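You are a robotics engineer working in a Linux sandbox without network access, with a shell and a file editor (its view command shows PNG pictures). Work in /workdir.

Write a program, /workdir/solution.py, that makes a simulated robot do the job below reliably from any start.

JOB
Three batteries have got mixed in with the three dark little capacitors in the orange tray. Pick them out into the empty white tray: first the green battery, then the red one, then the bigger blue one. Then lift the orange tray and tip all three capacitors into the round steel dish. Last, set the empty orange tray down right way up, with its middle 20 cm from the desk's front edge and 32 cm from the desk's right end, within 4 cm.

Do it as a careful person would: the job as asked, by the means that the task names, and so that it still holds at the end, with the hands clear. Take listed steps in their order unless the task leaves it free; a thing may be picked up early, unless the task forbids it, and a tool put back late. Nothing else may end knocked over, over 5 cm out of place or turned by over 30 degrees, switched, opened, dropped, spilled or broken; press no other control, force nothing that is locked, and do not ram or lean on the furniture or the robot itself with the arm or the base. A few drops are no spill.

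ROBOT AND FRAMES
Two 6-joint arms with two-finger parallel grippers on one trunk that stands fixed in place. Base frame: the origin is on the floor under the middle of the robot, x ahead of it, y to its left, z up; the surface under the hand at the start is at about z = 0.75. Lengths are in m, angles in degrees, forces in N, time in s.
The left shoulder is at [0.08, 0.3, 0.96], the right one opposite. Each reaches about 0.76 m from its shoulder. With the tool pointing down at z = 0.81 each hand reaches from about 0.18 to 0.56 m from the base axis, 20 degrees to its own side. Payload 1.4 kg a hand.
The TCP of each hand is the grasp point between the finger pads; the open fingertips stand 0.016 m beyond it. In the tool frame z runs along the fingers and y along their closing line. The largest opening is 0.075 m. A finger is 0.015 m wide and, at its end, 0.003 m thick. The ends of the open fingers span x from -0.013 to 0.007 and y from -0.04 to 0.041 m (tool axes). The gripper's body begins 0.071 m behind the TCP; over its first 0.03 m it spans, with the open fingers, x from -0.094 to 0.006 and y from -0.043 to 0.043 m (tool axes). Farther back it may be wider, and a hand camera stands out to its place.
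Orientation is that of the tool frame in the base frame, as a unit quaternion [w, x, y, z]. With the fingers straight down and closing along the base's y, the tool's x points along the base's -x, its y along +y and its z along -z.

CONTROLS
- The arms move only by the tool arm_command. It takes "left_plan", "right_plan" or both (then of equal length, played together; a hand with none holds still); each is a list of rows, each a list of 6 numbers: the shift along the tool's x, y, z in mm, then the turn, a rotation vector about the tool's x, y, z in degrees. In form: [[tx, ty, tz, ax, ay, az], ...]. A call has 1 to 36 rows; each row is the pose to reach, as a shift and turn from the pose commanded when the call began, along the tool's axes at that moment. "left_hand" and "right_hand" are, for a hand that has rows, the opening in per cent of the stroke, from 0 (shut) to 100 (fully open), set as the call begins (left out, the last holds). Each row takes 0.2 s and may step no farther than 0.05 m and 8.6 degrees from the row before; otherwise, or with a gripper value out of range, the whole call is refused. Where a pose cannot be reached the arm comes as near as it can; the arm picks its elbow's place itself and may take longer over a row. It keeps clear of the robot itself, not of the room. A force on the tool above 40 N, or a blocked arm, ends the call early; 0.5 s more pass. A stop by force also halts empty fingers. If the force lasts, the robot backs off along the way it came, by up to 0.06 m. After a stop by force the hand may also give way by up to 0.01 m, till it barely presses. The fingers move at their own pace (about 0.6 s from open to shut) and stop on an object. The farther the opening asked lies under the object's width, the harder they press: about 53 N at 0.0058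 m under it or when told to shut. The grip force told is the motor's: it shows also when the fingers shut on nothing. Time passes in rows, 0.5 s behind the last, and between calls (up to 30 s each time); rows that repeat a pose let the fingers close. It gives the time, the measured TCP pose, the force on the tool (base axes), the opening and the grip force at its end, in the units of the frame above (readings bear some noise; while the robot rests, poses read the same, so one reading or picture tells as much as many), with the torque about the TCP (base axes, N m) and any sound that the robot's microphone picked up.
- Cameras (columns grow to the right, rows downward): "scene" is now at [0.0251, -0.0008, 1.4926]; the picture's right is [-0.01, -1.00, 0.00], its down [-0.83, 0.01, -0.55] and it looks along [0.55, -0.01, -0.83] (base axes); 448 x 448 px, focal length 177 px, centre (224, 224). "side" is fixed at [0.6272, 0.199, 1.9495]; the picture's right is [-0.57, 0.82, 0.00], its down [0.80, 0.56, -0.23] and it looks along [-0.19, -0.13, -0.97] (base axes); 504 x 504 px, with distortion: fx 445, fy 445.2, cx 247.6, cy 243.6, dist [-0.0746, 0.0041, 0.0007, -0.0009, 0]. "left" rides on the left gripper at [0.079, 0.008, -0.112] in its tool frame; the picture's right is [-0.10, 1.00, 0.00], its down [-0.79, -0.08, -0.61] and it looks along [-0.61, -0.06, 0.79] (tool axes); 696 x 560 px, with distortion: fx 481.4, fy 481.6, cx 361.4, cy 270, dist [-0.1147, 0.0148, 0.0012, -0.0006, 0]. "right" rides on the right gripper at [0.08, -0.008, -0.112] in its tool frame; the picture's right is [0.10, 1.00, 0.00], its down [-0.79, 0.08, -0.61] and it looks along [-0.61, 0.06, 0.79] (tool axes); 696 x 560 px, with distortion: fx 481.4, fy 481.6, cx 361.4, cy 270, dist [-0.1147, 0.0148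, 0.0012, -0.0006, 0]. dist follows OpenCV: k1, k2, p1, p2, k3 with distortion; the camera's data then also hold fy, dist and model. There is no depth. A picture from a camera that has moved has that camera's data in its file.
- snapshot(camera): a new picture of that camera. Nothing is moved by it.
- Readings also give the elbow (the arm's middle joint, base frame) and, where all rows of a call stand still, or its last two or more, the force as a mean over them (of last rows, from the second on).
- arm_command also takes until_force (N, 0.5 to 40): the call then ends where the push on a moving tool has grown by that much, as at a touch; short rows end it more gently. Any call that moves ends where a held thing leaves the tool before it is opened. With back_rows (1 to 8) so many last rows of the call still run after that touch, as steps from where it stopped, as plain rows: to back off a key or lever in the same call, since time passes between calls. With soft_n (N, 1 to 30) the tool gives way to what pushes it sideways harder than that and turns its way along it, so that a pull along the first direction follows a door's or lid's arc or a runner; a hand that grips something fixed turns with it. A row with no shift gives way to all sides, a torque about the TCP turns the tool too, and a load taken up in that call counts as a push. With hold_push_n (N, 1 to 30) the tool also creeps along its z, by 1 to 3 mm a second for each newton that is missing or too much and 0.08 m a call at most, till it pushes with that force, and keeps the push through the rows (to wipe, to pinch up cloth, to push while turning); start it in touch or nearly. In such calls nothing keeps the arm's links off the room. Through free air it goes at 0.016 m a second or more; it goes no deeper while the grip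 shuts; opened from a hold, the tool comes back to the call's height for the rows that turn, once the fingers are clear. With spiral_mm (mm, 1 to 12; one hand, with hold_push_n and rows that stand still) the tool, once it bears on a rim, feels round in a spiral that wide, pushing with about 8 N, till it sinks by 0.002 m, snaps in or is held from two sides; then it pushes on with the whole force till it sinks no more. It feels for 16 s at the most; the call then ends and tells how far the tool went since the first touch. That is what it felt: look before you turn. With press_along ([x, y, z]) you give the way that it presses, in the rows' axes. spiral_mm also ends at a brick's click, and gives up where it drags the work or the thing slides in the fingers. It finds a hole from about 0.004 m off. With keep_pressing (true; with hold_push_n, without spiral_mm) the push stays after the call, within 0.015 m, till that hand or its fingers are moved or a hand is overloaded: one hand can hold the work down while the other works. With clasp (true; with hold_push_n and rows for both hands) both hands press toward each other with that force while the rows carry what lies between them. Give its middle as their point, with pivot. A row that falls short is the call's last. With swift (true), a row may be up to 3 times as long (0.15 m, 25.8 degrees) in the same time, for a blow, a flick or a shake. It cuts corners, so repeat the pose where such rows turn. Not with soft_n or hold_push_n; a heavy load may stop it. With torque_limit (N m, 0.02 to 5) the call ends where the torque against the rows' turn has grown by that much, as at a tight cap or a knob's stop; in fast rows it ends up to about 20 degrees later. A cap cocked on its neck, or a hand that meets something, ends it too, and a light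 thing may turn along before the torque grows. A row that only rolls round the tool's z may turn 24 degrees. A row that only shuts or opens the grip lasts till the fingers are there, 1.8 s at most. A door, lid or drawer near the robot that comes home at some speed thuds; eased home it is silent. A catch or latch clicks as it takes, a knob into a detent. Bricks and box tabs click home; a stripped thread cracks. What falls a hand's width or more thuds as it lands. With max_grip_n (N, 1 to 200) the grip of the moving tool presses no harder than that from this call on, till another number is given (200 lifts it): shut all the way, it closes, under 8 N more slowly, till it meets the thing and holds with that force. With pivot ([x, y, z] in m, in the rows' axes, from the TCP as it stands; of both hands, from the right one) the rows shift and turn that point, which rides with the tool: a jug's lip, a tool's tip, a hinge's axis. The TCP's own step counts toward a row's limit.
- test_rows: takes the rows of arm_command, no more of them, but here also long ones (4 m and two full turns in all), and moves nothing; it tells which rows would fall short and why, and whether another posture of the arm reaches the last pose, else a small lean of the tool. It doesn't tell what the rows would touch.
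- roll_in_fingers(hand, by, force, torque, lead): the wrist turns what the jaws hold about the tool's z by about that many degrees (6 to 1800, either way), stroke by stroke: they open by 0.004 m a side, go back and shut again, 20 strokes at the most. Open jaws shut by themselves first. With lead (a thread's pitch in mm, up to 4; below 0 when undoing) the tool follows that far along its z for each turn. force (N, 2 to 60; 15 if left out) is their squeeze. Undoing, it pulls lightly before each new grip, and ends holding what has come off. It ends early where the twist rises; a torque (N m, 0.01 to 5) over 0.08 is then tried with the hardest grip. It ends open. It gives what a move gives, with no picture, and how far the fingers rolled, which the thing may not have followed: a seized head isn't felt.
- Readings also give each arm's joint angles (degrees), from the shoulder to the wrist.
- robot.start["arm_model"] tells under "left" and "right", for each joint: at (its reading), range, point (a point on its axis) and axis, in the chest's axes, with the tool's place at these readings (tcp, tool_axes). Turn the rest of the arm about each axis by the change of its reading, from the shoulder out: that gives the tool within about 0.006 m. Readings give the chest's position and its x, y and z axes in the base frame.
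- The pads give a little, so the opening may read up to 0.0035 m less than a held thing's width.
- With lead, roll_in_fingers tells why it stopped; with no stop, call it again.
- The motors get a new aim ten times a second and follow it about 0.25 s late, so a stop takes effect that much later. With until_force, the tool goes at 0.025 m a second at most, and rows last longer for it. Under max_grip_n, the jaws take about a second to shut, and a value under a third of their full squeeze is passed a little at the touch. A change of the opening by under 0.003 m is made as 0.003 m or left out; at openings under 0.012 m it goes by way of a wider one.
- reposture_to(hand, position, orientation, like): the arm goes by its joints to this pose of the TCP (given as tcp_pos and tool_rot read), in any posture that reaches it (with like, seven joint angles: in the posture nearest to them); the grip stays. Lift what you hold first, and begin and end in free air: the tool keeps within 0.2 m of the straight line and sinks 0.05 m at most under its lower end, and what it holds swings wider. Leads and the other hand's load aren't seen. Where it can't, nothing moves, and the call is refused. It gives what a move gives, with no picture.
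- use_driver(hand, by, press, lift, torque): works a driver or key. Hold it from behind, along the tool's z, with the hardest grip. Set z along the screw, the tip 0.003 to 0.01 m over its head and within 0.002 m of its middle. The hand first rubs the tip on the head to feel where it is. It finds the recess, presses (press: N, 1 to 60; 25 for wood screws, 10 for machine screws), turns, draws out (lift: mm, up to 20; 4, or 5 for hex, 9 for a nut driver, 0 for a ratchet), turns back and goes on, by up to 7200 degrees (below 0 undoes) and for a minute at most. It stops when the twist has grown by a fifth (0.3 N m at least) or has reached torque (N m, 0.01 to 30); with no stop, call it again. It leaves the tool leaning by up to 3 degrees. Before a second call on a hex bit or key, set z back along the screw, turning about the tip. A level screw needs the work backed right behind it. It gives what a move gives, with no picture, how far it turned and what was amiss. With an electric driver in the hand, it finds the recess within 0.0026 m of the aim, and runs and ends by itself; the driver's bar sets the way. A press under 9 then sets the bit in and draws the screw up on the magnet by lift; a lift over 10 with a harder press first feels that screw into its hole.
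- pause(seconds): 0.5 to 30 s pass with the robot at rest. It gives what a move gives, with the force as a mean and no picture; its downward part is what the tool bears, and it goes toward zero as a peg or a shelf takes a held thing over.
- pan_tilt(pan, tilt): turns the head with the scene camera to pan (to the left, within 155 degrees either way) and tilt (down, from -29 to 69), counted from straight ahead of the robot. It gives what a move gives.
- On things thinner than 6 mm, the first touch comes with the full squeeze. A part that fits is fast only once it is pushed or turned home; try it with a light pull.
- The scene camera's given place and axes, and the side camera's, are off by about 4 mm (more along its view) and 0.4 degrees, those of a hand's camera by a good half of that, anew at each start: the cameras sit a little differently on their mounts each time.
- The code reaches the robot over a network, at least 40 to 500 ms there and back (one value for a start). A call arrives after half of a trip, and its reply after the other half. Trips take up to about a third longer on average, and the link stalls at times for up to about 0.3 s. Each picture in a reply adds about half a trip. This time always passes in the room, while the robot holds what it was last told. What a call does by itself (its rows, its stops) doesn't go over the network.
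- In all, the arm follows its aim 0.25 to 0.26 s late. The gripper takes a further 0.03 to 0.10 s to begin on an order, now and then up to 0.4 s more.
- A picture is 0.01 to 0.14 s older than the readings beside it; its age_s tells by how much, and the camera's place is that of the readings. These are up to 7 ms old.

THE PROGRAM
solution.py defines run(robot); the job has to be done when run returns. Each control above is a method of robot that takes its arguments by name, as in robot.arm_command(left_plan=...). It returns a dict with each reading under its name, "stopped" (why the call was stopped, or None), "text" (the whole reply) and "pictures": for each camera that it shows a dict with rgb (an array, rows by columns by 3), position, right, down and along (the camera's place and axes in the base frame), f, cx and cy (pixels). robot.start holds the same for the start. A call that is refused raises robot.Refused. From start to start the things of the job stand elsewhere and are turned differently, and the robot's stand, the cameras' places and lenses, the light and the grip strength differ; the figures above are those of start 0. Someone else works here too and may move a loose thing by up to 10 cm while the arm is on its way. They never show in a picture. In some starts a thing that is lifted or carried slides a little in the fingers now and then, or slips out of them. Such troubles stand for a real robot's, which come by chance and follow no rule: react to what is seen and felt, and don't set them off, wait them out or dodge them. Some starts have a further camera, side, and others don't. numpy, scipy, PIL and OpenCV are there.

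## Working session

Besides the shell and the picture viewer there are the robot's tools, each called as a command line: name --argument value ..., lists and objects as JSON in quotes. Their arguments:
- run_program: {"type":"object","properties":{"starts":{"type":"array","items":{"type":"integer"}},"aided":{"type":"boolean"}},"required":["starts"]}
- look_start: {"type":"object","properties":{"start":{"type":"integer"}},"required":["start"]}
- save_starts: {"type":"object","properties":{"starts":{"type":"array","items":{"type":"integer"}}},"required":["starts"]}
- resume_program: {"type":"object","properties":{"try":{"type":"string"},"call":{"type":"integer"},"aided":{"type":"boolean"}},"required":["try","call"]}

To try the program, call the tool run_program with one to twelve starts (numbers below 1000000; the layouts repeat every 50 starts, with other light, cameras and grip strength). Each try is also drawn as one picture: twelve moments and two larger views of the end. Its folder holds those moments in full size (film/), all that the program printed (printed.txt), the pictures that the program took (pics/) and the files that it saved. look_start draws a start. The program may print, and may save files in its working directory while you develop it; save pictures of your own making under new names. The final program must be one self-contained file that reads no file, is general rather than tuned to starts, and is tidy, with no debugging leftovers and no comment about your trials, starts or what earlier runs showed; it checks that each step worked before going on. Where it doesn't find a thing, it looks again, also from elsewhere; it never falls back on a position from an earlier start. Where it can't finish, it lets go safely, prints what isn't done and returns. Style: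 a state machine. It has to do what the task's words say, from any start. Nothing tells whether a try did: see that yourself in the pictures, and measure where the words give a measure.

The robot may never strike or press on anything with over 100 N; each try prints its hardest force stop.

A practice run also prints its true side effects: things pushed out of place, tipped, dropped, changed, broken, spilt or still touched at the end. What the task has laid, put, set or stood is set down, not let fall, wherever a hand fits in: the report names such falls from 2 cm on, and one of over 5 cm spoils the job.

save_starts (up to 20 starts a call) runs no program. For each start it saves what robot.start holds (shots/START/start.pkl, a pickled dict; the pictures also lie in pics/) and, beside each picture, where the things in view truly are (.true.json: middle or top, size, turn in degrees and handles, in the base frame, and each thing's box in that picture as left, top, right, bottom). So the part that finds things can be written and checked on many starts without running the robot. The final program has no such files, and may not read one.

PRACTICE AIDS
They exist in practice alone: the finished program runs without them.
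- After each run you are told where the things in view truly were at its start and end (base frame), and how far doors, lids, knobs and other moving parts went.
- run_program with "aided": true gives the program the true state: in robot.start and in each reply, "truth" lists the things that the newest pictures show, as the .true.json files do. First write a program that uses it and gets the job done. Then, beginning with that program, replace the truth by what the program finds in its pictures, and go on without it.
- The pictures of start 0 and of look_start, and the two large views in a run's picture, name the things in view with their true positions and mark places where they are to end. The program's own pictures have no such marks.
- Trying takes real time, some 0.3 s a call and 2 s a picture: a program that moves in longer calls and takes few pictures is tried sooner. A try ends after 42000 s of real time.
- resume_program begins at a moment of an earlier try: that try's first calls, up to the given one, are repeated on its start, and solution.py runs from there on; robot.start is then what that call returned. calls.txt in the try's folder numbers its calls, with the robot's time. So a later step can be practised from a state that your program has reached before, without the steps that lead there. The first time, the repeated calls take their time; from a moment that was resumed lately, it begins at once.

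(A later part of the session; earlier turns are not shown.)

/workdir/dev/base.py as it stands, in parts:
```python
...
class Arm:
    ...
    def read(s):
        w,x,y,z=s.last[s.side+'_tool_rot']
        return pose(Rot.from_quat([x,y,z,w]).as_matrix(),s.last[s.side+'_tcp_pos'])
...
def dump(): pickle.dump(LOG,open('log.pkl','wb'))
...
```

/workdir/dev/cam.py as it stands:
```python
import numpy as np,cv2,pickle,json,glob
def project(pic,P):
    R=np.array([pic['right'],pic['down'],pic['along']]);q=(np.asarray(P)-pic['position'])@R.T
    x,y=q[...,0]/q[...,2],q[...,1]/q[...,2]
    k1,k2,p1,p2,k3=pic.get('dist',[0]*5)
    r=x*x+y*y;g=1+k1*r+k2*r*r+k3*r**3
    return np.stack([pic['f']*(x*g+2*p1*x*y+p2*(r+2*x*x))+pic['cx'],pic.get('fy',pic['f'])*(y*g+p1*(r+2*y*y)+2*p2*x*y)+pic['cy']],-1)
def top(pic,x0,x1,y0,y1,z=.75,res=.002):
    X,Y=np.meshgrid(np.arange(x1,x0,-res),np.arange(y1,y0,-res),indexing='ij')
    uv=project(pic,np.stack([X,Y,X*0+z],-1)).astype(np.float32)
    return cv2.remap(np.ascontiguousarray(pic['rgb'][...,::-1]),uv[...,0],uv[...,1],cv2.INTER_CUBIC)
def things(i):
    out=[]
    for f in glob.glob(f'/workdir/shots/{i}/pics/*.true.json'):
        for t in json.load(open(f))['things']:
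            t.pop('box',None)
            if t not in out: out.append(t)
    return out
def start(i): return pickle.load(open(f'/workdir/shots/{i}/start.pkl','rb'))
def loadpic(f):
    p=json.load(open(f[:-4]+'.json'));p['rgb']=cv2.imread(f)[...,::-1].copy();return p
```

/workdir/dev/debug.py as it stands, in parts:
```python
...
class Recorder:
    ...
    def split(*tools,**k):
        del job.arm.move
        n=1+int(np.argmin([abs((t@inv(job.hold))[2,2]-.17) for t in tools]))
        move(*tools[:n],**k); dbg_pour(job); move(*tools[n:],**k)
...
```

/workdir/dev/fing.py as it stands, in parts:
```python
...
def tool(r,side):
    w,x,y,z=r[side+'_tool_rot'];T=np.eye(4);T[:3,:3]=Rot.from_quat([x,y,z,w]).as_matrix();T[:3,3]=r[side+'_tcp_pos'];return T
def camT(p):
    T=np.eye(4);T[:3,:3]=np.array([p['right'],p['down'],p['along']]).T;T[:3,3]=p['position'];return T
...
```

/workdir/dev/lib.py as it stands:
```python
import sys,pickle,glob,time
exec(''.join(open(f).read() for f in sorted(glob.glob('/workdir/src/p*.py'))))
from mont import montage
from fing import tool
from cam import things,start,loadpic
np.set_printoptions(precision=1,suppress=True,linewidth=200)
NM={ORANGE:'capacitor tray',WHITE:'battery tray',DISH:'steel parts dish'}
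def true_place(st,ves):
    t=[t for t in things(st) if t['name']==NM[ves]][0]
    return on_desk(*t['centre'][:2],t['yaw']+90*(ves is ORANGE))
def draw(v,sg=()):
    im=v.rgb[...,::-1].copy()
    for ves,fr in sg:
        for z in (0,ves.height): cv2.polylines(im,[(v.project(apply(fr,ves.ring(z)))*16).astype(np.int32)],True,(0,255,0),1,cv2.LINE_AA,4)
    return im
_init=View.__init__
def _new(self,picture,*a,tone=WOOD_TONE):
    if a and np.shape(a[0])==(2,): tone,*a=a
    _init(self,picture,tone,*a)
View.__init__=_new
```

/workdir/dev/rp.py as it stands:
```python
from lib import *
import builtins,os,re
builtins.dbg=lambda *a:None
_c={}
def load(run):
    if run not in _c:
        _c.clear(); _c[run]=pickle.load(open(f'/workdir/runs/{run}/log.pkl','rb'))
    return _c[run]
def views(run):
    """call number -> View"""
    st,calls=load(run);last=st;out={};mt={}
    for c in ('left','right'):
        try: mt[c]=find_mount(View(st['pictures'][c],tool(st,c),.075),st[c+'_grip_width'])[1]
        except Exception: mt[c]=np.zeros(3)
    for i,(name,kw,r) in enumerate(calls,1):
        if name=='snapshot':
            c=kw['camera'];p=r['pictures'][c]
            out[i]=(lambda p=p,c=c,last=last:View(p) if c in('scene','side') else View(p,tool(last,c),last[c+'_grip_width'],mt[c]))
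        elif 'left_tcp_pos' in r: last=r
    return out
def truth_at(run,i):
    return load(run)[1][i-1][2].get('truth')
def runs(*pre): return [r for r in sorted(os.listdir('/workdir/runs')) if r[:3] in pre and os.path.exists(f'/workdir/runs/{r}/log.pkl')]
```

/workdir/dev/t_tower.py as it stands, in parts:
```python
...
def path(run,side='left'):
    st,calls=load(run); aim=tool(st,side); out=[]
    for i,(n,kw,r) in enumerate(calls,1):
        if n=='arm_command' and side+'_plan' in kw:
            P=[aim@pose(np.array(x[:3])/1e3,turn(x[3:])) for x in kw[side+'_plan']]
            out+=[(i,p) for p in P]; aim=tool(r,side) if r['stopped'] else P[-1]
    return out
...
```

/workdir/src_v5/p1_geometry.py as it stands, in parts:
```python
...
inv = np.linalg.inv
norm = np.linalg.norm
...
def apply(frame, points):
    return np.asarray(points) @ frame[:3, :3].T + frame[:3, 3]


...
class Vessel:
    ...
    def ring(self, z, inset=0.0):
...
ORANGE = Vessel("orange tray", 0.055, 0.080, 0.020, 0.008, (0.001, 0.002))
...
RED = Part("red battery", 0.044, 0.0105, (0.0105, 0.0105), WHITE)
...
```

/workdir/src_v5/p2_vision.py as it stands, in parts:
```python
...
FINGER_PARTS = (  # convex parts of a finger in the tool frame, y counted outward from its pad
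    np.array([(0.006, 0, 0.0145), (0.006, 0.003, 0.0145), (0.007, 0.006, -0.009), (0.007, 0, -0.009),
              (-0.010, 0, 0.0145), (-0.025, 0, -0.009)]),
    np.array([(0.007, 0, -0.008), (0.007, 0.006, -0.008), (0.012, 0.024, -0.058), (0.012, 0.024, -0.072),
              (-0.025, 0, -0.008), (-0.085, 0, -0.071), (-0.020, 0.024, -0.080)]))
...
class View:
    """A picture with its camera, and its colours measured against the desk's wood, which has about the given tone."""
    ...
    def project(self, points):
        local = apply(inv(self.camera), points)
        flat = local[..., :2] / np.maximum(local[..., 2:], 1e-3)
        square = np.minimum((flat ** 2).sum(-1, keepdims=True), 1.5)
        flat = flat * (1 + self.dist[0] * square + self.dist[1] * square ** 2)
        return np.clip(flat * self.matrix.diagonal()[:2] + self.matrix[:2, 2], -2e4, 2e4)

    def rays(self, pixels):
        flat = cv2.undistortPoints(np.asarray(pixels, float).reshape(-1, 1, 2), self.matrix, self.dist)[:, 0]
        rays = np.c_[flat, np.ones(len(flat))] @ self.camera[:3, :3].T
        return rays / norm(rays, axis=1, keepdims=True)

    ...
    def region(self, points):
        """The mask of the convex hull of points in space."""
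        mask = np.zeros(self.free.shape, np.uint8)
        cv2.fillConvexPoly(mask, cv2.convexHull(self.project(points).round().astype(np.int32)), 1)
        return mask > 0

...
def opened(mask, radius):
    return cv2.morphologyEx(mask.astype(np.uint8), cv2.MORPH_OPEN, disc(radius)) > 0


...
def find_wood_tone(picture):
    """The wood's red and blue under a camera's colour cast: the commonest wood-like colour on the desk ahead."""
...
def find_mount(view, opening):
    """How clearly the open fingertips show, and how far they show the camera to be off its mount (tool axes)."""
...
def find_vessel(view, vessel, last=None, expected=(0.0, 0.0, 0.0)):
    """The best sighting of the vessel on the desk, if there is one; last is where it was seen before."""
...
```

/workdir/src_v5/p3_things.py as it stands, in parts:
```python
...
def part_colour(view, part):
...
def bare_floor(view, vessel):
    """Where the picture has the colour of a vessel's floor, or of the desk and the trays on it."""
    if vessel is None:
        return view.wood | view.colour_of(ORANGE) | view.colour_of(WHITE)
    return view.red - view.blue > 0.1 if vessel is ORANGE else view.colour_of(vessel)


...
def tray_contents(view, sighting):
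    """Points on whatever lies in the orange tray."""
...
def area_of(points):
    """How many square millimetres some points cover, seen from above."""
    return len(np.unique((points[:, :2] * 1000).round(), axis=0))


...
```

```bash
cd /workdir/dev; cat > t3.py <<'E'
from rp import *
from fing import camT
run='042_start160';side='left'
st=pickle.load(open(f'../runs/043_start160/log.pkl','rb'))[0]
M=inv(tool(st,side))@camT(st['pictures'][side])
p0=loadpic(f'../runs/{run}/pics/000_left.png'); tone=find_wood_tone(p0); print(tone,find_wood_tone(st['pictures'][side]))
best=(0.15,np.zeros(3)); tiles=[]
for k in (0,6,34,64,88,90,125,127,132,134,166,169,173,175,205):
    p=loadpic(f'../runs/{run}/pics/{k:03d}_left.png'); T=camT(p)@inv(M)
    c,m=find_mount(View(p,tone,T,.075),.075)
    if c>best[0]: best=(c,m)
    line=f'{k} c{c:.2f} {m*1e3} use {best[1]*1e3}'
    if k in (125,166,205):
        v=View(p,tone,T,.075,best[1])
        for e in ((0,0,0),(-3,-2,.004),(2,2,.004)):
            s=find_vessel(v,ORANGE,None,e); line+=f' | {s.score:.2f} a{area_of(tray_contents(v,s))} e{s.errors*(1,1,1e3)}'
        im=draw(v,[(ORANGE,s.frame)]); op=v.region(apply(s.frame,ORANGE.ring(ORANGE.height,0.002)))
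        im[opened(op&v.free&(~bare_floor(v,ORANGE)),1)]=(255,0,255); im[opened(op&v.free&part_colour(v,RED),1)]=(255,255,0)
        cv2.drawContours(im,cv2.findContours((~v.free).astype(np.uint8),0,1)[0],-1,(255,0,0),1); tiles.append(im[:400,150:650])
    print(line)
cv2.imwrite('m1.png',np.hstack(tiles))
E
./py t3.py
```

```text
[ 0.1 -0.3] [ 0.1 -0.3]
0 c0.21 [ 1.7 -1.2 -1.1] use [ 1.7 -1.2 -1.1]
6 c0.12 [-0.4 -4.1  9.6] use [ 1.7 -1.2 -1.1]
34 c0.16 [-0.2 -3.9  9.1] use [ 1.7 -1.2 -1.1]
64 c0.16 [ 1.8 -1.5  0.2] use [ 1.7 -1.2 -1.1]
88 c0.21 [-0.6 -2.9 10.2] use [-0.6 -2.9 10.2]
90 c0.12 [-0.7 -3.5 11. ] use [-0.6 -2.9 10.2]
125 c0.18 [ 1.7 -1.2 -1.1] use [-0.6 -2.9 10.2] | 0.99 a38 e[  1.    0.  -15.5] | 0.99 a41 e[ -0.7  -1.  -15. ] | 0.99 a36 e[  1.9   0.7 -15.5]
127 c0.19 [-0.1 -2.9  9.2] use [-0.6 -2.9 10.2]
132 c0.16 [-0.4 -2.9 10.3] use [-0.6 -2.9 10.2]
134 c0.21 [ 1.8 -1.2 -1.1] use [-0.6 -2.9 10.2]
166 c0.17 [ 0.8 -0.5  2.5] use [-0.6 -2.9 10.2] | 0.99 a75 e[  1.    1.5 -12.3] | 0.99 a76 e[ -0.3   1.  -12.4] | 0.99 a75 e[  1.8   2.2 -11.5]
169 c0.21 [ 0.8 -3.   5.1] use [ 0.8 -3.   5.1]
173 c0.17 [-0.7 -3.2 11.2] use [ 0.8 -3.   5.1]
175 c0.16 [-0.1 -2.6  8.1] use [ 0.8 -3.   5.1]
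205 c0.17 [ 1.8 -1.2 -1.1] use [ 0.8 -3.   5.1] | 1.00 a0 e[  1.1   0.1 -10.3] | 0.99 a0 e[-0.7 -1.  -9.9] | 0.99 a0 e[  1.9   0.9 -10.3]
```

View /workdir/dev/m1.png

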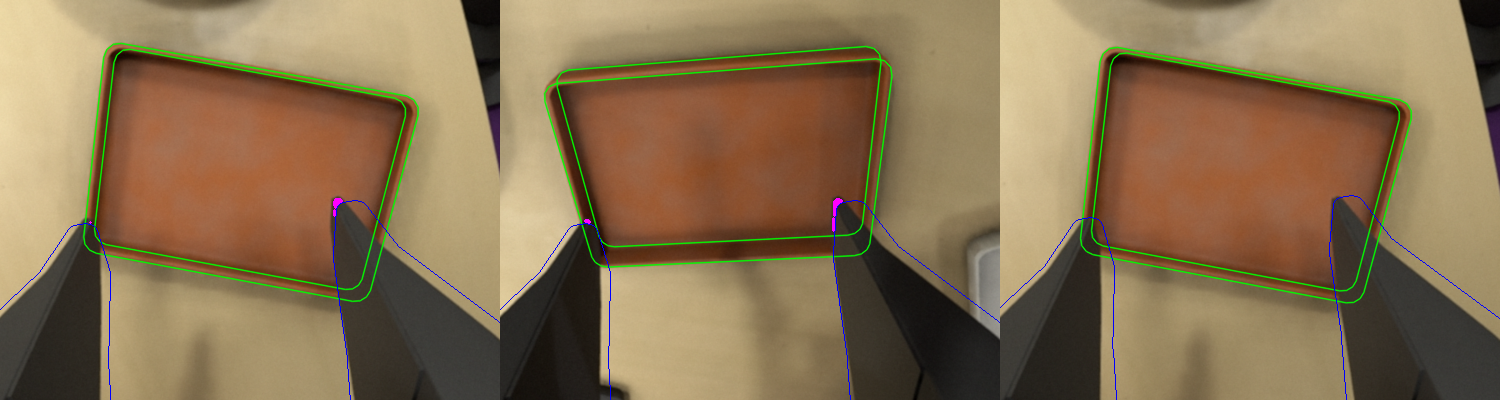

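```bash
cd /workdir/dev; cat t_cal.py; cat t_tips.py | head -40
```

```text
from t_tips import *
import re,os
def mount(v,opening):
    tips=apply(v.tool,[(0.006,q*(opening/2+.0015),0.016) for q in (-1,1)])
    sh=[tip_shift(v,opening,q) for q in (-1,1)]
    seen=v.project(tips)+[s[0] for s in sh]
    t=least_squares(lambda t:(v.project(tips-t)-seen).ravel(),np.zeros(3),x_scale=1e-3).x
    return t@v.tool[:3,:3],min(s[1] for s in sh)
A=[];B=[]
for run in sorted(os.listdir('../runs')):
    if run[:3] not in('009','010'): continue
    st,calls=load(run);vs=views(run)
    v=View(st['pictures']['left'],tool(st,'left'),.075);t,q=mount(v,st['left_grip_width'])
    L=open(f'../runs/{run}/dbg.txt').read().split('\n')
    res=[]
    for k in vs:
        if calls[k-1][1]['camera']!='left' or k+3>len(calls) or k>47: continue
        if not all(c[0]=='arm_command' for c in calls[k:k+4]): continue
        if calls[k-2][2]['left_grip_width']<.025 or calls[k-2][2]['left_grip_width']>.04: continue
        r=[]
        for use in (0,1):
            v=vs[k]();v.camera[:3,3]+=use*v.tool[:3,:3]@t
            sg=find_vessel(v,ORANGE,None,(0,1,0))
            T=inv(sg.drift)@tool(calls[k+1][2],'left')
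            r.append((apply(T,[(0.006,0,0.016),(-0.01,0,0.016)])[:,2].min()-DESK_Z-TRAY_FLOOR)*1e3)
        res.append(r)
    print(run,t*1e3,round(q,2),np.array(res).T.tolist() and np.array(res)[:,0],np.array(res)[:,1]);A.append(res[0])
print(np.mean(A,0),np.std(A,0))
from rp import *
import builtins; builtins.dbg=lambda *a:None
# outline of a fingertip as the camera sees it: from the outer edge over the end to the inner edge
TIP=np.array([(0.007,0.006,-0.008),(0.006,0.003,0.016),(0.006,0,0.016),(-0.010,0,0.016),(-0.025,0,-0.008)])
def tip_shift(v,opening,side,show=False):
    pts=v.project(apply(v.tool,(FINGER_PARTS[0]+(0,opening/2,0))*(1,side,1)))
    apex=pts[:2].mean(0)
    x0,y0=(apex-(60,45)).astype(int)
    m=np.zeros((120*4,120*4),np.uint8)
    cv2.fillConvexPoly(m,cv2.convexHull((((pts-(x0,y0))+.5)*4-.5).round().astype(np.int32)),255)
    m=cv2.resize(m,(120,120),interpolation=cv2.INTER_AREA).astype(np.float32)/255
    k=(cv2.GaussianBlur(m,(0,0),2.0)-m)[25:95,25:95]
    g=np.log(cv2.GaussianBlur(v.rgb.max(2).astype(np.float32),(0,0),.8)+10)[y0:y0+120,x0:x0+120]
    r=cv2.matchTemplate(g,k,cv2.TM_CCOEFF)/abs(k).sum()
    j=np.unravel_index(r.argmax(),r.shape)
    sh=np.array(j[::-1])-25
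    if show:
        im=cv2.resize(v.rgb[y0:y0+120,x0:x0+120,::-1],None,fx=2,fy=2)
        cv2.polylines(im,[cv2.convexHull(((pts+sh-(x0,y0)+.25)*2).round().astype(np.int32))],True,(0,255,0),1)
        return im
    return sh,r.max()
if __name__=='__main__':
    ims=[]
    for side in ('left','right'):
        out=[]
        for i in range(60):
            s=start(i);v=View(s['pictures'][side],tool(s,side),s[side+'_grip_width'])
            a,b=[tip_shift(v,s[side+'_grip_width'],q) for q in (-1,1)]
            out.append([*a[0],*b[0],a[1]*100,b[1]*100])
            if i<6: ims+=[tip_shift(v,s[side+'_grip_width'],q,True) for q in (-1,1)]
        out=np.array(out);print(side,np.median(out,0),out.std(0),np.std(out[:,0]-out[:,2]),np.std(out[:,1]-out[:,3]),np.sort(out[:,4:].min(1))[:6])
    cv2.imwrite('/tmp/a.png',np.vstack([np.hstack(ims[i:i+6]) for i in (0,6,12)]))
    for run in ('010_start2','010_start6','010_start8'):
        vs=views(run);st,calls=load(run)
        for k in (5,7,23,39,55,57):
            if k in vs:
                v=vs[k]();print(run,k,[ (x[0].tolist(),round(float(x[1]),2)) for x in (tip_shift(v,.0749,q) for q in (-1,1))])
```

```bash
cd /workdir/dev; cat > mountset.py <<'E'
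from rp import *
from multiprocessing import Pool
def one(run):
    st,calls=load(run); last=st; out={'left':[],'right':[]}
    seq=[(c,st['pictures'][c],st) for c in out if c in st['pictures']]
    for name,kw,r in calls:
        if name=='snapshot':
            c=kw['camera']
            if c in out: seq.append((c,r['pictures'][c],last))
        elif 'left_tcp_pos' in r: last=r
    for c,p,rd in seq:
        op=rd[c+'_grip_width']
        if op<=.07: continue
        v=View(p,tool(rd,c),op); con,m=find_mount(v,op); wins=[]
        for side in (1,-1):
            finger = apply(v.tool, (FINGER_PARTS[0] + (0, op / 2, 0)) * (1, side, 1))
            px=v.project(finger[:2].mean(0)); left, top = (px - (60, 45)).astype(int)
            w=np.s_[top:top + 120, left:left + 120]
            wins.append((v.rgb[w].copy(),v.region(finger)[w].copy(),px))
        out[c].append((con,m,op,wins))
    return run,out
if __name__=='__main__':
    seen={}
    for r in sorted(os.listdir('../runs')):
        if os.path.exists(f'../runs/{r}/log.pkl') and int(r[:3])>=15: seen[r[4:]]=r
    with Pool(2) as p: out=dict(p.map(one,list(seen.values())))
    pickle.dump(out,open('mountset.pkl','wb'))
    n=0;bad=0
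    for run,d in out.items():
        for c,L in d.items():
            if len(L)<3: continue
            ms=np.array([l[1] for l in L]); cs=np.array([l[0] for l in L]); ref=np.median(ms[cs>.1],0) if (cs>.1).any() else np.zeros(3)
            best=(.15,np.zeros(3)); worst=0
            for i,l in enumerate(L):
                if l[0]>best[0]: best=l[:2]
                if i: worst=max(worst,norm(best[1]-ref))
            n+=1
            if worst>.0025: bad+=1; print(run,c,len(L),'ref',ref*1e3,'worst',round(worst*1e3,1),'c',(cs*100).round()[:8],'z',(ms[:8,2]*1e3).round())
    print(n,bad)
E
time ./py mountset.py 2>&1 | tail -40
```

```text
015_start24 left 3 ref [4.3 1.8 3.9] worst 3.4 c [23. 12. 16.] z [0. 5. 4.]
015_start25 left 4 ref [ 0.2 -2.8  7.2] worst 11.4 c [24. 17. 16. 16.] z [-4.  7.  7.  8.]
015_start28 left 3 ref [-4.1 -1.9  9.6] worst 11.3 c [20. 15. 15.] z [-1. 10. 10.]
015_start29 left 3 ref [-1.3  0.1  4.3] worst 2.5 c [24. 10.  0.] z [ 3.  5. 14.]
027_start36 left 14 ref [-1.7 -3.   9.3] worst 10.2 c [29. 15. 16. 16. 20. 15. 15. 18.] z [-1. 11.  7.  7.  4. 11. 11.  9.]
016_start37 left 8 ref [-2.9 -0.7  7.5] worst 8.9 c [24. 15. 18. 18. 22. 16. 17. 30.] z [-1.  7.  8.  9.  9.  9. -1.  1.]
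016_start39 left 8 ref [ 1.4 -3.   9. ] worst 11.3 c [34. 16. 14. 15. 21. 13. 20. 30.] z [-2.  9.  9. 10.  9.  9. -2.  1.]
021_start45 left 8 ref [-0.6  1.3  5. ] worst 4.5 c [24. 19. 20. 19. 23. 17. 25. 33.] z [ 1. 10.  5. 10.  5. 10.  1.  3.]
020_start47 left 10 ref [1.2 1.1 4.3] worst 7.4 c [24. 13. 19. 16. 20. 13. 22. 28.] z [-3.  6. -0.  7.  7.  8. -3.  2.]
020_start49 left 8 ref [-3.1 -3.6  7.6] worst 8.1 c [24. 15. 16. 15. 30. 15. 25.  0.] z [-0.  8.  9.  9.  0.  9.  0.  9.]
021_start64 left 14 ref [ 0.5 -0.1  0. ] worst 3.2 c [25. 16. 18. 18. 27. 15. 24. 20.] z [-3.  4.  3.  6.  3.  5. -2. -0.]
021_start66 left 8 ref [-2.4 -0.9  5.6] worst 5.9 c [25. 16. 18. 17. 24. 17. 27. 33.] z [-0. 10.  3.  8.  8. 11. -0.  0.]
021_start88 left 8 ref [-0.4  0.   2.1] worst 2.6 c [29. 15. 17. 17. 22. 16. 21. 26.] z [-0.  9. -1.  2. 10. 10. -0.  2.]
021_start95 left 8 ref [-0.6 -1.1  1.7] worst 4.4 c [24. 16. 18. 16. 19. 17. 23. 30.] z [-3.  9.  2.  2.  8. -0. -1.  1.]
022_start10 left 12 ref [ 2.9 -0.3  2.6] worst 2.6 c [20. 16. 17. 17. 25. 13.  9. 25.] z [ 1.  9.  7.  1.  5.  3. -7.  1.]
022_start12 left 45 ref [1.4 0.6 7.7] worst 5.2 c [24. 14. 15. 16. 21. 19. 22. 24.] z [3. 8. 6. 5. 3. 4. 2. 2.]
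023_start14 right 3 ref [-0.5  2.8  3.9] worst 3.6 c [37. 17. 25.] z [1. 4. 4.]
039_start16 left 18 ref [0.9 0.4 0.7] worst 8.4 c [21. 16. 19. 18. 22.  0. 27. 22.] z [-2.  8.  2.  0.  9. 14. -1.  2.]
031_start30 left 10 ref [-0.2 -4.3  8.2] worst 9.2 c [23. 16. 18. 16. 25.  0. 17.  0.] z [-1.  8. 10. 10. -0. 12.  8. 15.]
037_start103 left 4 ref [-5.6 -0.2  4.9] worst 2.9 c [34. 17.  0.  0.] z [ 2.  8. 12. 12.]
037_start116 left 13 ref [ 1.  -1.7  2.3] worst 2.9 c [20. 16. 19.  0. 25. 16. 22. 20.] z [ 0. 11.  4. 13.  5.  6.  1.  2.]
039_start9 left 13 ref [0.8 0.2 7.3] worst 7.8 c [26. 17. 18. 17. 21. 16. 24. 21.] z [-0.  7.  8. 10.  4.  8.  1.  3.]
040_start136 left 7 ref [-0.6 -1.9  8.6] worst 7.6 c [33.  0. 19. 18. 24.  0. 23.] z [ 1. 13.  9. 10.  9. 12.  1.]
040_start137 left 8 ref [-0.3 -1.   4.8] worst 3.8 c [23. 16. 18.  0. 23. 18. 22. 29.] z [ 1. 10. 10. 12. 11.  5.  1.  2.]
040_start141 left 8 ref [ 3.6 -0.5  2.6] worst 3.5 c [24. 16. 18. 17. 21. 15. 20. 21.] z [-1.  9.  2.  2.  4.  7.  2.  3.]
040_start144 left 8 ref [ 0.8 -1.3  6. ] worst 8.4 c [17. 16. 18. 17. 17. 13. 33. 26.] z [-2.  8.  6.  6. 10. 11. -1. -0.]
040_start146 left 12 ref [-0.5 -0.   2.6] worst 2.9 c [23. 20. 25. 25. 30. 19. 28. 38.] z [1. 6. 3. 3. 5. 6. 4. 3.]
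040_start147 left 4 ref [-0.4 -0.8  3.9] worst 5.3 c [28. 17. 21. 19.] z [-1. 11.  1.  7.]
041_start148 left 23 ref [-0.7  1.6  3. ] worst 6.8 c [25. 17. 23. 23. 28. 14. 16. 14.] z [-0. 11.  1.  3. 10. 12. -0.  7.]
041_start150 left 8 ref [-0.1  2.1  4.1] worst 4.2 c [24. 18.  0. 13. 22. 12. 23. 23.] z [ 0.  4. 12.  9.  4.  9.  1.  7.]
041_start154 left 8 ref [ 1.3 -1.4  7. ] worst 6.5 c [32. 17. 18. 17. 24. 16. 22. 35.] z [ 1. 11.  9.  7.  7. 10. -0.  1.]
041_start159 left 8 ref [-0.3 -0.7  9.3] worst 7.9 c [26.  0. 16. 16. 21. 15. 30. 24.] z [ 2. 12. 10.  9. 11. 11.  2.  3.]
043_start160 left 8 ref [ 0.4 -3.   6.4] worst 7.8 c [21. 12. 17. 16. 21. 14. 17. 21.] z [-1.  9.  6.  1.  9.  9.  0.  7.]
043_start171 left 8 ref [1.3 0.  9.1] worst 10.0 c [31. 16. 16. 13. 21. 15. 21. 34.] z [-1.  9. 11.  9.  9. 10.  2.  1.]
138 34
real	0m24.050s
user	0m41.675s
sys	0m2.206s
```

```bash
cd /workdir/dev; cat > t4.py <<'E'
from rp import *
D=pickle.load(open('mountset.pkl','rb')); rows=[]
for run in ('043_start160','040_start144','041_start159','040_start136'):
    L=D[run]['left'][:7]
    for f in (0,1):
        rows.append(np.hstack([cv2.resize(l[3][f][0][...,::-1],None,fx=1.7,fy=1.7)[:160] for l in L]))
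cv2.imwrite('m1.png',np.vstack(rows))
Z=[]
for i in [*range(60),*range(200,260)]:
    s=start(i)
    for c in ('left','right'):
        con,m=find_mount(View(s['pictures'][c],tool(s,c),s[c+'_grip_width']),s[c+'_grip_width']); Z.append((con*100,*m*1e3))
Z=np.array(Z)
for k in (0,1): z=Z[k::2]; print(np.percentile(z,(0,2,10,50,90,98,100),axis=0).T, z.std(0))
E
./py t4.py
```

```text
[[17.6 19.3 21.  25.9 32.9 34.8 37.5]
 [-5.7 -3.  -2.2  0.3  3.4  5.   5.4]
 [-4.4 -2.9 -2.   0.4  2.3  3.3  4.8]
 [-3.9 -3.6 -1.9  1.2  3.7  5.9  8.7]] [4.3 2.2 1.7 2.3]
[[27.3 29.4 31.  35.3 38.2 40.4 41.3]
 [-6.5 -5.4 -2.8  0.3  2.9  5.3  5.5]
 [-3.7 -3.1 -2.   0.1  2.2  4.3  4.7]
 [-4.7 -4.1 -2.6  0.8  3.6  4.8  5.3]] [2.8 2.4 1.7 2.2]
```

View /workdir/dev/m1.png

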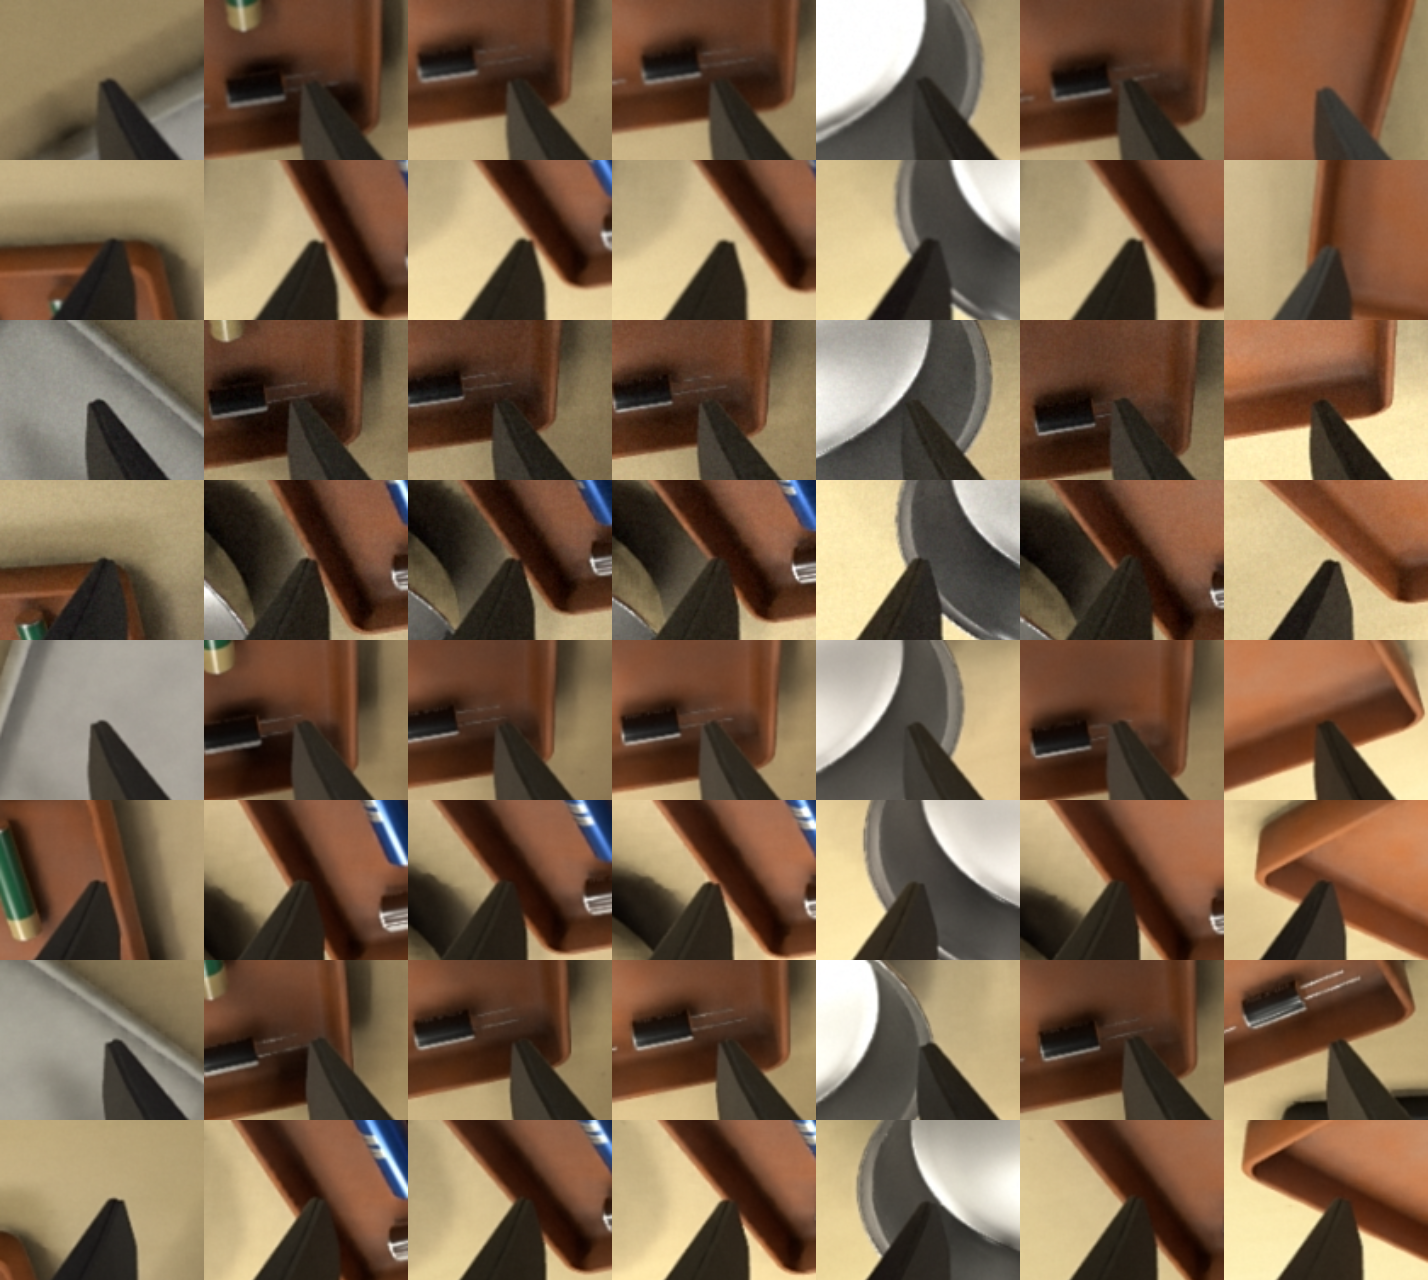

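```bash
cd /workdir/dev; cat > t5.py <<'E'
from rp import *
D=pickle.load(open('mountset.pkl','rb'))
def match(rgb,shape,mode):
    image = np.log(cv2.GaussianBlur(rgb.max(2).astype(np.float32), (0, 0), 0.8) + 10)
    shape=shape.astype(np.float32); soft=cv2.GaussianBlur(shape,(0,0),2.0)
    edges=(soft-shape)[25:95,25:95]
    if mode==0: m=cv2.matchTemplate(image,edges,cv2.TM_CCOEFF)/abs(edges).sum()
    else:
        slope=np.gradient(soft,axis=1)[25:95,25:95]
        hs=[edges*(s*slope>0) for s in (1,-1)]
        if mode>=3:
            for h in hs: h[45:]=0
        ms=[cv2.matchTemplate(image,h,cv2.TM_CCOEFF)/abs(h).sum() for h in hs]
        m=np.minimum(*ms) if mode in(1,3) else np.sqrt(np.maximum(ms[0],0)*np.maximum(ms[1],0))
    return m
for mode in (0,1,2,3,4):
    E=[];first=[];acc=[]
    for run,d in D.items():
        for c,L in d.items():
            if len(L)<3: continue
            M=np.array([[match(w[0],w[1],mode) for w in l[3]] for l in L])
            pk=np.array([[cv2.minMaxLoc(m)[3] for m in mm] for mm in M]); con=M.max((2,3)).min(1)
            M2=np.array([[match(w[0],w[1],2) for w in l[3]] for l in L]); ref=np.array([cv2.minMaxLoc(m)[3] for m in M2.sum(0)])
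            err=norm(pk-ref,axis=2).max(1); E+=list(zip(con,err)); first.append((con[0],err[0]))
            acc.append(max(err[con[:i+1].argmax()] for i in range(1,len(L))))
    E=np.array(E);first=np.array(first);acc=np.array(acc)
    print(mode,'n',len(E),'wrong>4px',(E[:,1]>4).sum(),'top contrasts of wrong',(np.sort(E[E[:,1]>4,0])[-5:]*100).round(),'first con',(np.percentile(first[:,0],(0,5,50))*100).round(),'first err',np.sort(first[:,1])[-4:],'used',np.sort(acc)[-6:])
E
./py t5.py
```

```text
0 n 1022 wrong>4px 569 top contrasts of wrong [34. 34. 34. 34. 38.] first con [17. 21. 31.] first err [7.8 8.1 8.1 8.6] used [ 8.9  9.9 16.4 18.  18.6 19.4]
1 n 1022 wrong>4px 514 top contrasts of wrong [27. 28. 28. 29. 30.] first con [12. 14. 23.] first err [8.1 8.2 8.5 8.9] used [ 8.2  8.2  8.5  8.9 10.6 13. ]
2 n 1022 wrong>4px 395 top contrasts of wrong [32. 32. 32. 35. 38.] first con [15. 19. 29.] first err [7.6 7.8 8.1 8.1] used [ 7.6  7.8  8.1  8.5  9.9 11. ]
3 n 1022 wrong>4px 560 top contrasts of wrong [33. 33. 35. 36. 37.] first con [15. 17. 28.] first err [8.2 8.6 8.9 8.9] used [ 8.1  8.2  8.6  8.9 11.3 12. ]
4 n 1022 wrong>4px 540 top contrasts of wrong [34. 37. 38. 39. 40.] first con [20. 22. 31.] first err [7.8 8.1 8.6 8.6] used [ 7.8  7.8  8.1  8.6  8.6 10.6]
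```

```bash
cd /workdir/dev; cat > t6.py <<'E'
from rp import *
D=pickle.load(open('mountset.pkl','rb'))
exec(open('t5.py').read().split('for mode in')[0].split('\n',2)[2])
rows=[]
for run,c,ks in (('043_start160','left',(0,4,6)),('040_start136','left',(0,2,6)),('040_start144','left',(0,1,6))):
    row=[]
    for k in ks:
        for w in D[run][c][k][3]:
            im=cv2.resize(w[0][...,::-1],None,fx=3,fy=3,interpolation=cv2.INTER_CUBIC); im=(255*(im/255.)**.6).astype(np.uint8)
            for mode,col in ((0,(0,0,255)),(2,(0,255,0))):
                sh=np.array(cv2.minMaxLoc(match(w[0],w[1],mode))[3])-25
                h=cv2.convexHull(cv2.findContours(cv2.resize(w[1].astype(np.uint8),None,fx=3,fy=3,interpolation=0),0,1)[0][0])+sh*3
                cv2.polylines(im,[h],True,col,1)
            row.append(im[70:340,50:310])
    rows.append(np.hstack(row))
cv2.imwrite('m1.png',np.vstack(rows))
E
./py t6.py
```

```text
(no output)
```

View /workdir/dev/m1.png

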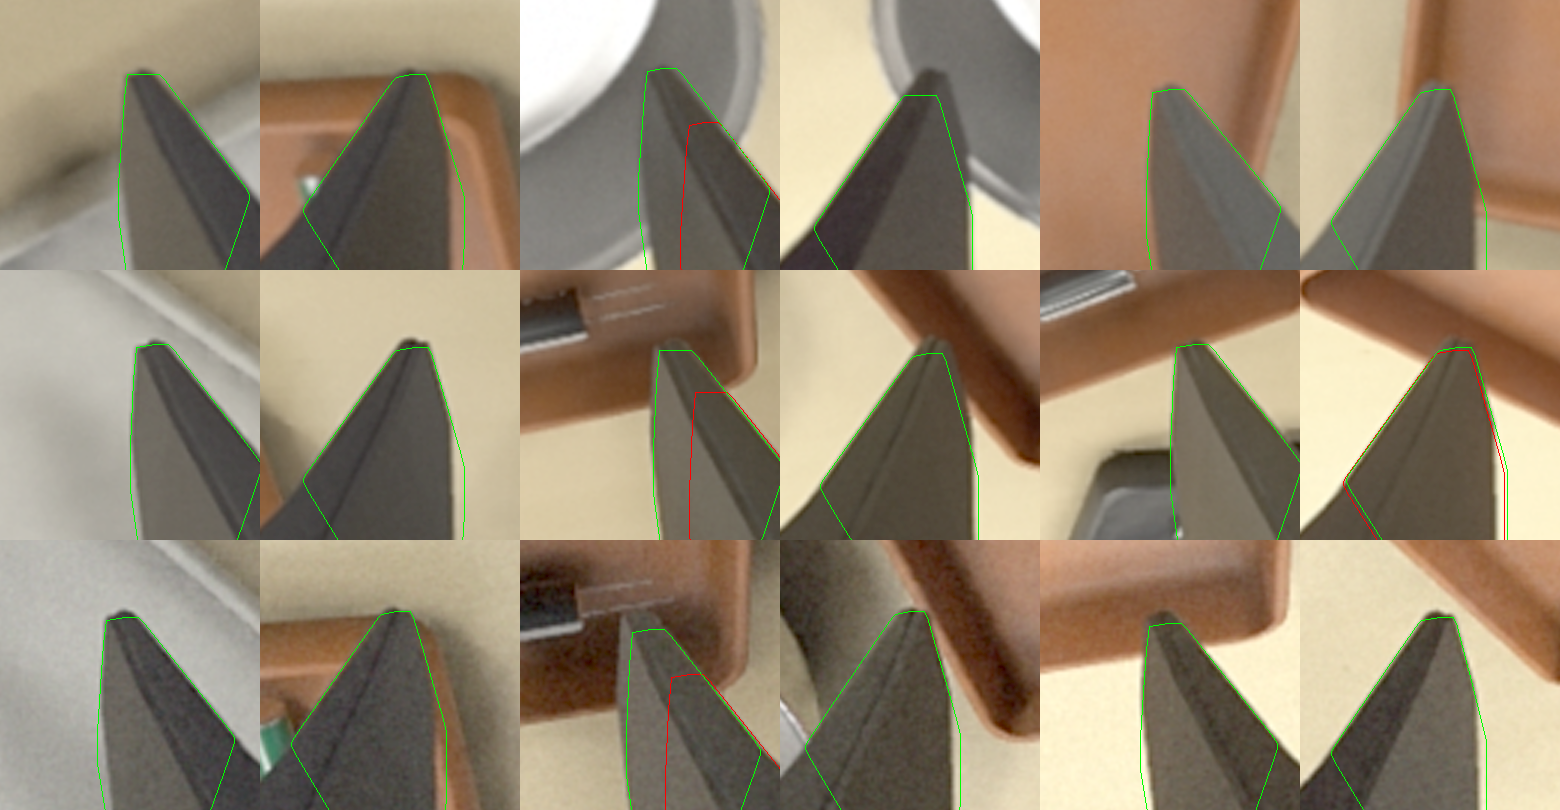

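```bash
cd /workdir/dev; cat > t7.py <<'E'
from rp import *
D=pickle.load(open('mountset.pkl','rb'))
st=start(0); V={c:View(st['pictures'][c],tool(st,c),.075) for c in ('left','right')}
def shape_of(c,side,parts,px):
    v=V[c]; m=np.zeros(v.free.shape,bool)
    f=[apply(v.tool,(p+(0,.0751/2,0))*(1,side,1)) for p in parts]
    for q in f: m|=v.region(q)
    p0=v.project(f[0][:2].mean(0)); left,top=(p0-(60,45)).astype(int)
    return m[top:top+120,left:left+120].astype(np.float32)
def match(rgb,shape,mode=2,rows=70):
    image = np.log(cv2.GaussianBlur(rgb.max(2).astype(np.float32), (0, 0), 0.8) + 10)
    soft=cv2.GaussianBlur(shape,(0,0),2.0); edges=(soft-shape)[25:95,25:95]; edges[rows:]=0
    slope=np.gradient(soft,axis=1)[25:95,25:95]
    ms=[cv2.matchTemplate(image,h,cv2.TM_CCOEFF)/abs(h).sum() for h in (edges*(slope>0),edges*(slope<0))]
    return np.minimum(*ms) if mode==1 else np.sqrt(np.maximum(ms[0],0)*np.maximum(ms[1],0))
def parts(bx,kx=None,kz=0,oy=.006):
    a=FINGER_PARTS[0].copy(); b=FINGER_PARTS[1].copy(); a[5,0]=bx; b[4,0]=bx; a[2,1]=oy;b[1,1]=oy
    if kx is not None: a=np.vstack([a,(kx,0,kz)])
    return a,b
if __name__=='__main__':
    W=[(c,s,l[3][i][0]) for run,d in D.items() for c,L in d.items() for l in L[:1] for i,s in enumerate((1,-1))]
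    def score(P):
        S={(c,s):shape_of(c,s,P,None) for c in V for s in (1,-1)}
        return np.mean([match(w,S[c,s]).max() for c,s,w in W])*100
    for bx in (-.025,-.023,-.021,-.019,-.017):
        print(bx,[round(score(parts(bx,kx,kz)),1) for kx,kz in ((None,0),(-.019,.0),(-.017,0),(-.016,.003),(-.015,.006),(-.014,.006),(-.013,.009))])
    for oy in (.005,.0055,.006,.0065,.007): print(oy,round(score(parts(-.021,-.016,.003,oy)),1))
E
./py t7.py
```

```text
-0.025 [np.float32(31.4), np.float32(31.4), np.float32(31.4), np.float32(31.4), np.float32(31.4), np.float32(31.4), np.float32(31.4)]
-0.023 [np.float32(31.4), np.float32(31.4), np.float32(31.4), np.float32(31.4), np.float32(31.4), np.float32(31.4), np.float32(31.3)]
-0.021 [np.float32(31.4), np.float32(31.4), np.float32(31.4), np.float32(31.4), np.float32(31.4), np.float32(31.4), np.float32(31.3)]
-0.019 [np.float32(31.5), np.float32(31.4), np.float32(31.4), np.float32(31.4), np.float32(31.4), np.float32(31.5), np.float32(31.3)]
-0.017 [np.float32(31.6), np.float32(31.4), np.float32(31.4), np.float32(31.4), np.float32(31.4), np.float32(31.5), np.float32(31.3)]
0.005 29.7
0.0055 31.1
0.006 31.4
0.0065 30.7
0.007 29.0
```

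```bash
cd /workdir/dev; cat > t8.py <<'E'
from t7 import *
tiles=[]
for c in V:
    for i,s in enumerate((1,-1)):
        S=shape_of(c,s,FINGER_PARTS,None); acc=[]
        for run,d in D.items():
            for l in d[c][:1]:
                w=l[3][i][0]; sh=np.array(cv2.minMaxLoc(match(w,S,2,45))[3])-25
                acc.append(cv2.warpAffine(np.log(w.max(2).astype(np.float32)+10),np.float32([[1,0,-sh[0]],[0,1,-sh[1]]]),(120,120),borderMode=cv2.BORDER_REPLICATE))
        m=np.median(acc,0); im=cv2.resize(np.clip((m-3.4)/2*255,0,255).astype(np.uint8),None,fx=4,fy=4,interpolation=cv2.INTER_CUBIC); im=np.dstack([im]*3)
        cv2.drawContours(im,cv2.findContours(cv2.resize(S.astype(np.uint8),None,fx=4,fy=4,interpolation=0),0,1)[0],-1,(0,255,0),1); tiles.append(im[120:,40:440])
        v=V[c]; p0=v.project(apply(v.tool,(FINGER_PARTS[0][:2]+(0,.0751/2,0))*(1,s,1)).mean(0)); lt=(p0-(60,45)).astype(int)
        g=np.gradient(m,axis=1)*-s; out=[]
        for r in range(48,112,7):
            cols=np.flatnonzero(S[r]); e=cols[0] if s>0 else cols[-1]; k=e-8+g[r,e-8:e+9].argmax(); k=k+(g[r,k-1]-g[r,k+1])/2/(g[r,k-1]-2*g[r,k]+g[r,k+1])
            ray=v.rays([lt+(k,r)])[0]@v.tool[:3,:3]; eye=apply(inv(v.tool),v.camera[:3,3]); P=eye+ray*(s*.0751/2-eye[1])/ray[1]
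            out.append(f'{(k-e)*s+.5:.1f}({P[0]*1e3:.0f},{P[2]*1e3:.0f})')
        print(c,s,*out)
cv2.imwrite('m1.png',np.hstack(tiles))
E
./py t8.py
```

```text
left 1 0.0(5,15) -0.5(3,15) 0.2(0,15) -0.4(-2,15) -0.4(-5,15) 1.5(-6,13) 2.2(-8,11) 2.1(-9,10) 1.8(-11,8) 1.6(-12,6)
left -1 -0.1(4,15) -0.1(2,15) -0.2(-1,15) -0.0(-4,15) 1.2(-5,14) 3.0(-7,12) 3.9(-9,11) 3.7(-10,9) 3.5(-12,7) 2.5(-13,6)
right 1 0.0(4,15) 0.1(2,15) 0.1(-1,15) 0.2(-3,15) 1.5(-5,14) 3.3(-7,12) 4.2(-9,10) 3.9(-10,9) 3.7(-12,7) 2.6(-13,5)
right -1 -0.0(5,15) 0.5(3,15) 0.1(0,15) 0.6(-2,15) 0.6(-4,14) 2.5(-6,12) 3.3(-7,11) 3.1(-9,9) 2.9(-10,7) 2.7(-12,6)
```

```bash
cd /workdir/dev; cat > t9.py <<'E'
from t7 import *
a,b=[p.copy() for p in FINGER_PARTS]; a[4,0]=-.005
for name,P in (('old',FINGER_PARTS[:1]),('new one',(a,)),('new union',(a,b))):
  S={(c,s):shape_of(c,s,P,None) for c in V for s in (1,-1)}
  for mode in (1,2):
    E=[];first=[];acc=[]
    for run,d in D.items():
        for c,L in d.items():
            if len(L)<3: continue
            M=np.array([[match(w[0],S[c,s],mode) for w,s in zip(l[3],(1,-1))] for l in L])
            pk=np.array([[cv2.minMaxLoc(m)[3] for m in mm] for mm in M]); con=M.max((2,3)).min(1)
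            ref=np.median(pk[con>=np.median(con)],0)
            err=norm(pk-ref,axis=2).max(1); E+=list(zip(con,err)); first.append((con[0],err[0]))
            acc.append(max(err[con[:i+1].argmax()] for i in range(1,len(L))))
    E=np.array(E);first=np.array(first);acc=np.array(acc)
    print(name,mode,'wrong>4px',(E[:,1]>4).sum(),'top',(np.sort(E[E[:,1]>4,0])[-5:]*100).round(),'first con',(np.percentile(first[:,0],(0,5,50))*100).round(),'first err',np.sort(first[:,1])[-4:],'used',np.sort(acc)[-6:],np.median(acc))
E
./py t9.py
```

```text
old 1 wrong>4px 412 top [22. 22. 24. 24. 28.] first con [12. 14. 23.] first err [5.5 5.5 5.6 8.2] used [5.6 6.  6.  6.1 7.1 8.2] 1.5811388300841898
old 2 wrong>4px 408 top [28. 28. 30. 31. 32.] first con [15. 20. 29.] first err [ 6.   7.1  7.4 10.3] used [ 6.3  7.1  7.1  7.2  7.4 10.3] 1.8027756377319946
new one 1 wrong>4px 399 top [26. 26. 26. 26. 27.] first con [12. 16. 26.] first err [5.1 5.5 6.5 6.6] used [5.1 5.5 6.5 6.6 7.  7.1] 1.5811388300841898
new one 2 wrong>4px 206 top [30. 32. 32. 34. 38.] first con [20. 23. 31.] first err [ 3.5  3.9  5.1 15.6] used [ 4.7  4.7  4.7  5.1  7.1 15.6] 1.5811388300841898
new union 1 wrong>4px 375 top [23. 24. 26. 27. 27.] first con [12. 16. 26.] first err [5.  5.  5.1 5.5] used [5.  5.  5.  5.1 5.5 7. ] 1.5811388300841898
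new union 2 wrong>4px 199 top [30. 31. 31. 33. 37.] first con [19. 22. 30.] first err [ 3.5  5.1 15.6 17.4] used [ 4.6  4.7  5.1  6.1 15.6 17.4] 1.5811388300841898
```

```bash
cd /workdir/dev; cat > t10.py <<'E'
from t7 import *
a,b=[p.copy() for p in FINGER_PARTS]; a[4,0]=-.005
S={(c,s):shape_of(c,s,(a,b),None) for c in V for s in (1,-1)}
def grad(rgb,shape,k=.05,sg=1.0):
    image=np.log(cv2.GaussianBlur(rgb.astype(np.float32),(0,0),sg)+10)
    steep=np.tanh(norm(np.gradient(image,axis=(0,1)),axis=(0,3))/k).astype(np.float32)
    out=norm(np.gradient(cv2.GaussianBlur(shape,(0,0),1.0)),axis=0)[25:95,25:95]
    return cv2.matchTemplate(steep,out,cv2.TM_CCOEFF)/out.sum()
def sat(rgb,shape,k=.3):
    image = np.log(cv2.GaussianBlur(rgb.max(2).astype(np.float32), (0, 0), 0.8) + 10)
    ridge=np.tanh((image-cv2.GaussianBlur(image,(0,0),2.0))/k)
    edges=(cv2.GaussianBlur(shape,(0,0),2.0)-shape)[25:95,25:95]
    return cv2.matchTemplate(ridge,edges,cv2.TM_CCOEFF)/abs(edges).sum()
if __name__=='__main__':
  for name,f in (('geo',match),('grad.05',grad),('grad.1',partial(grad,k=.1)),('grad.2',partial(grad,k=.2)),('sat.03',partial(sat,k=.03)),('sat.06',partial(sat,k=.06)),('sat.12',partial(sat,k=.12))):
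    E=[];first=[];acc=[];sm=[]
    for run,d in D.items():
        for c,L in d.items():
            if len(L)<3: continue
            M=np.array([[f(w[0],S[c,s]) for w,s in zip(l[3],(1,-1))] for l in L])
            pk=np.array([[cv2.minMaxLoc(m)[3] for m in mm] for mm in M]); con=M.max((2,3)).min(1)
            ref=np.median(pk[con>=np.median(con)],0)
            err=norm(pk-ref,axis=2).max(1); E+=list(zip(con,err)); first.append((con[0],err[0]))
            acc.append(max(err[con[:i+1].argmax()] for i in range(1,len(L))))
    E=np.array(E);first=np.array(first);acc=np.array(acc)
    print(name,'wrong>4px',(E[:,1]>4).sum(),'top',(np.sort(E[E[:,1]>4,0])[-4:]*100).round(),'first con',(np.percentile(first[:,0],(0,5,50))*100).round(),'first err',np.sort(first[:,1])[-4:],'used',np.sort(acc)[-6:],np.median(acc).round(1))
E
./py t10.py
```

```text
geo wrong>4px 199 top [31. 31. 33. 37.] first con [19. 22. 30.] first err [ 3.5  5.1 15.6 17.4] used [ 4.6  4.7  5.1  6.1 15.6 17.4] 1.6
grad.05 wrong>4px 164 top [55. 56. 57. 58.] first con [22. 25. 54.] first err [ 7.6 24.6 30.6 36.1] used [ 6.4  6.7  7.   7.6 24.6 35.2] 2.0
grad.1 wrong>4px 109 top [62. 62. 63. 71.] first con [33. 39. 65.] first err [3.2 3.4 4.2 4.3] used [6.  6.1 6.1 6.3 6.5 7. ] 1.6
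grad.2 wrong>4px 105 top [59. 60. 63. 64.] first con [39. 43. 66.] first err [3.2 3.2 3.2 4.2] used [5.4 6.  6.  6.3 6.3 7. ] 1.6
sat.03 wrong>4px 210 top [74. 74. 75. 76.] first con [58. 63. 70.] first err [ 3.9  4.   4.3 13.9] used [ 5.8  6.   6.   6.4  7.  13.9] 1.7
sat.06 wrong>4px 201 top [70. 70. 71. 71.] first con [48. 56. 66.] first err [ 4.   4.3 10.4 13.2] used [ 5.5  5.8  6.1  6.1 10.4 13.2] 1.6
sat.12 wrong>4px 217 top [57. 57. 57. 61.] first con [36. 42. 55.] first err [ 3.   3.9 12.5 13.2] used [ 5.3  5.5  6.1  6.7 12.5 13.2] 1.5
```

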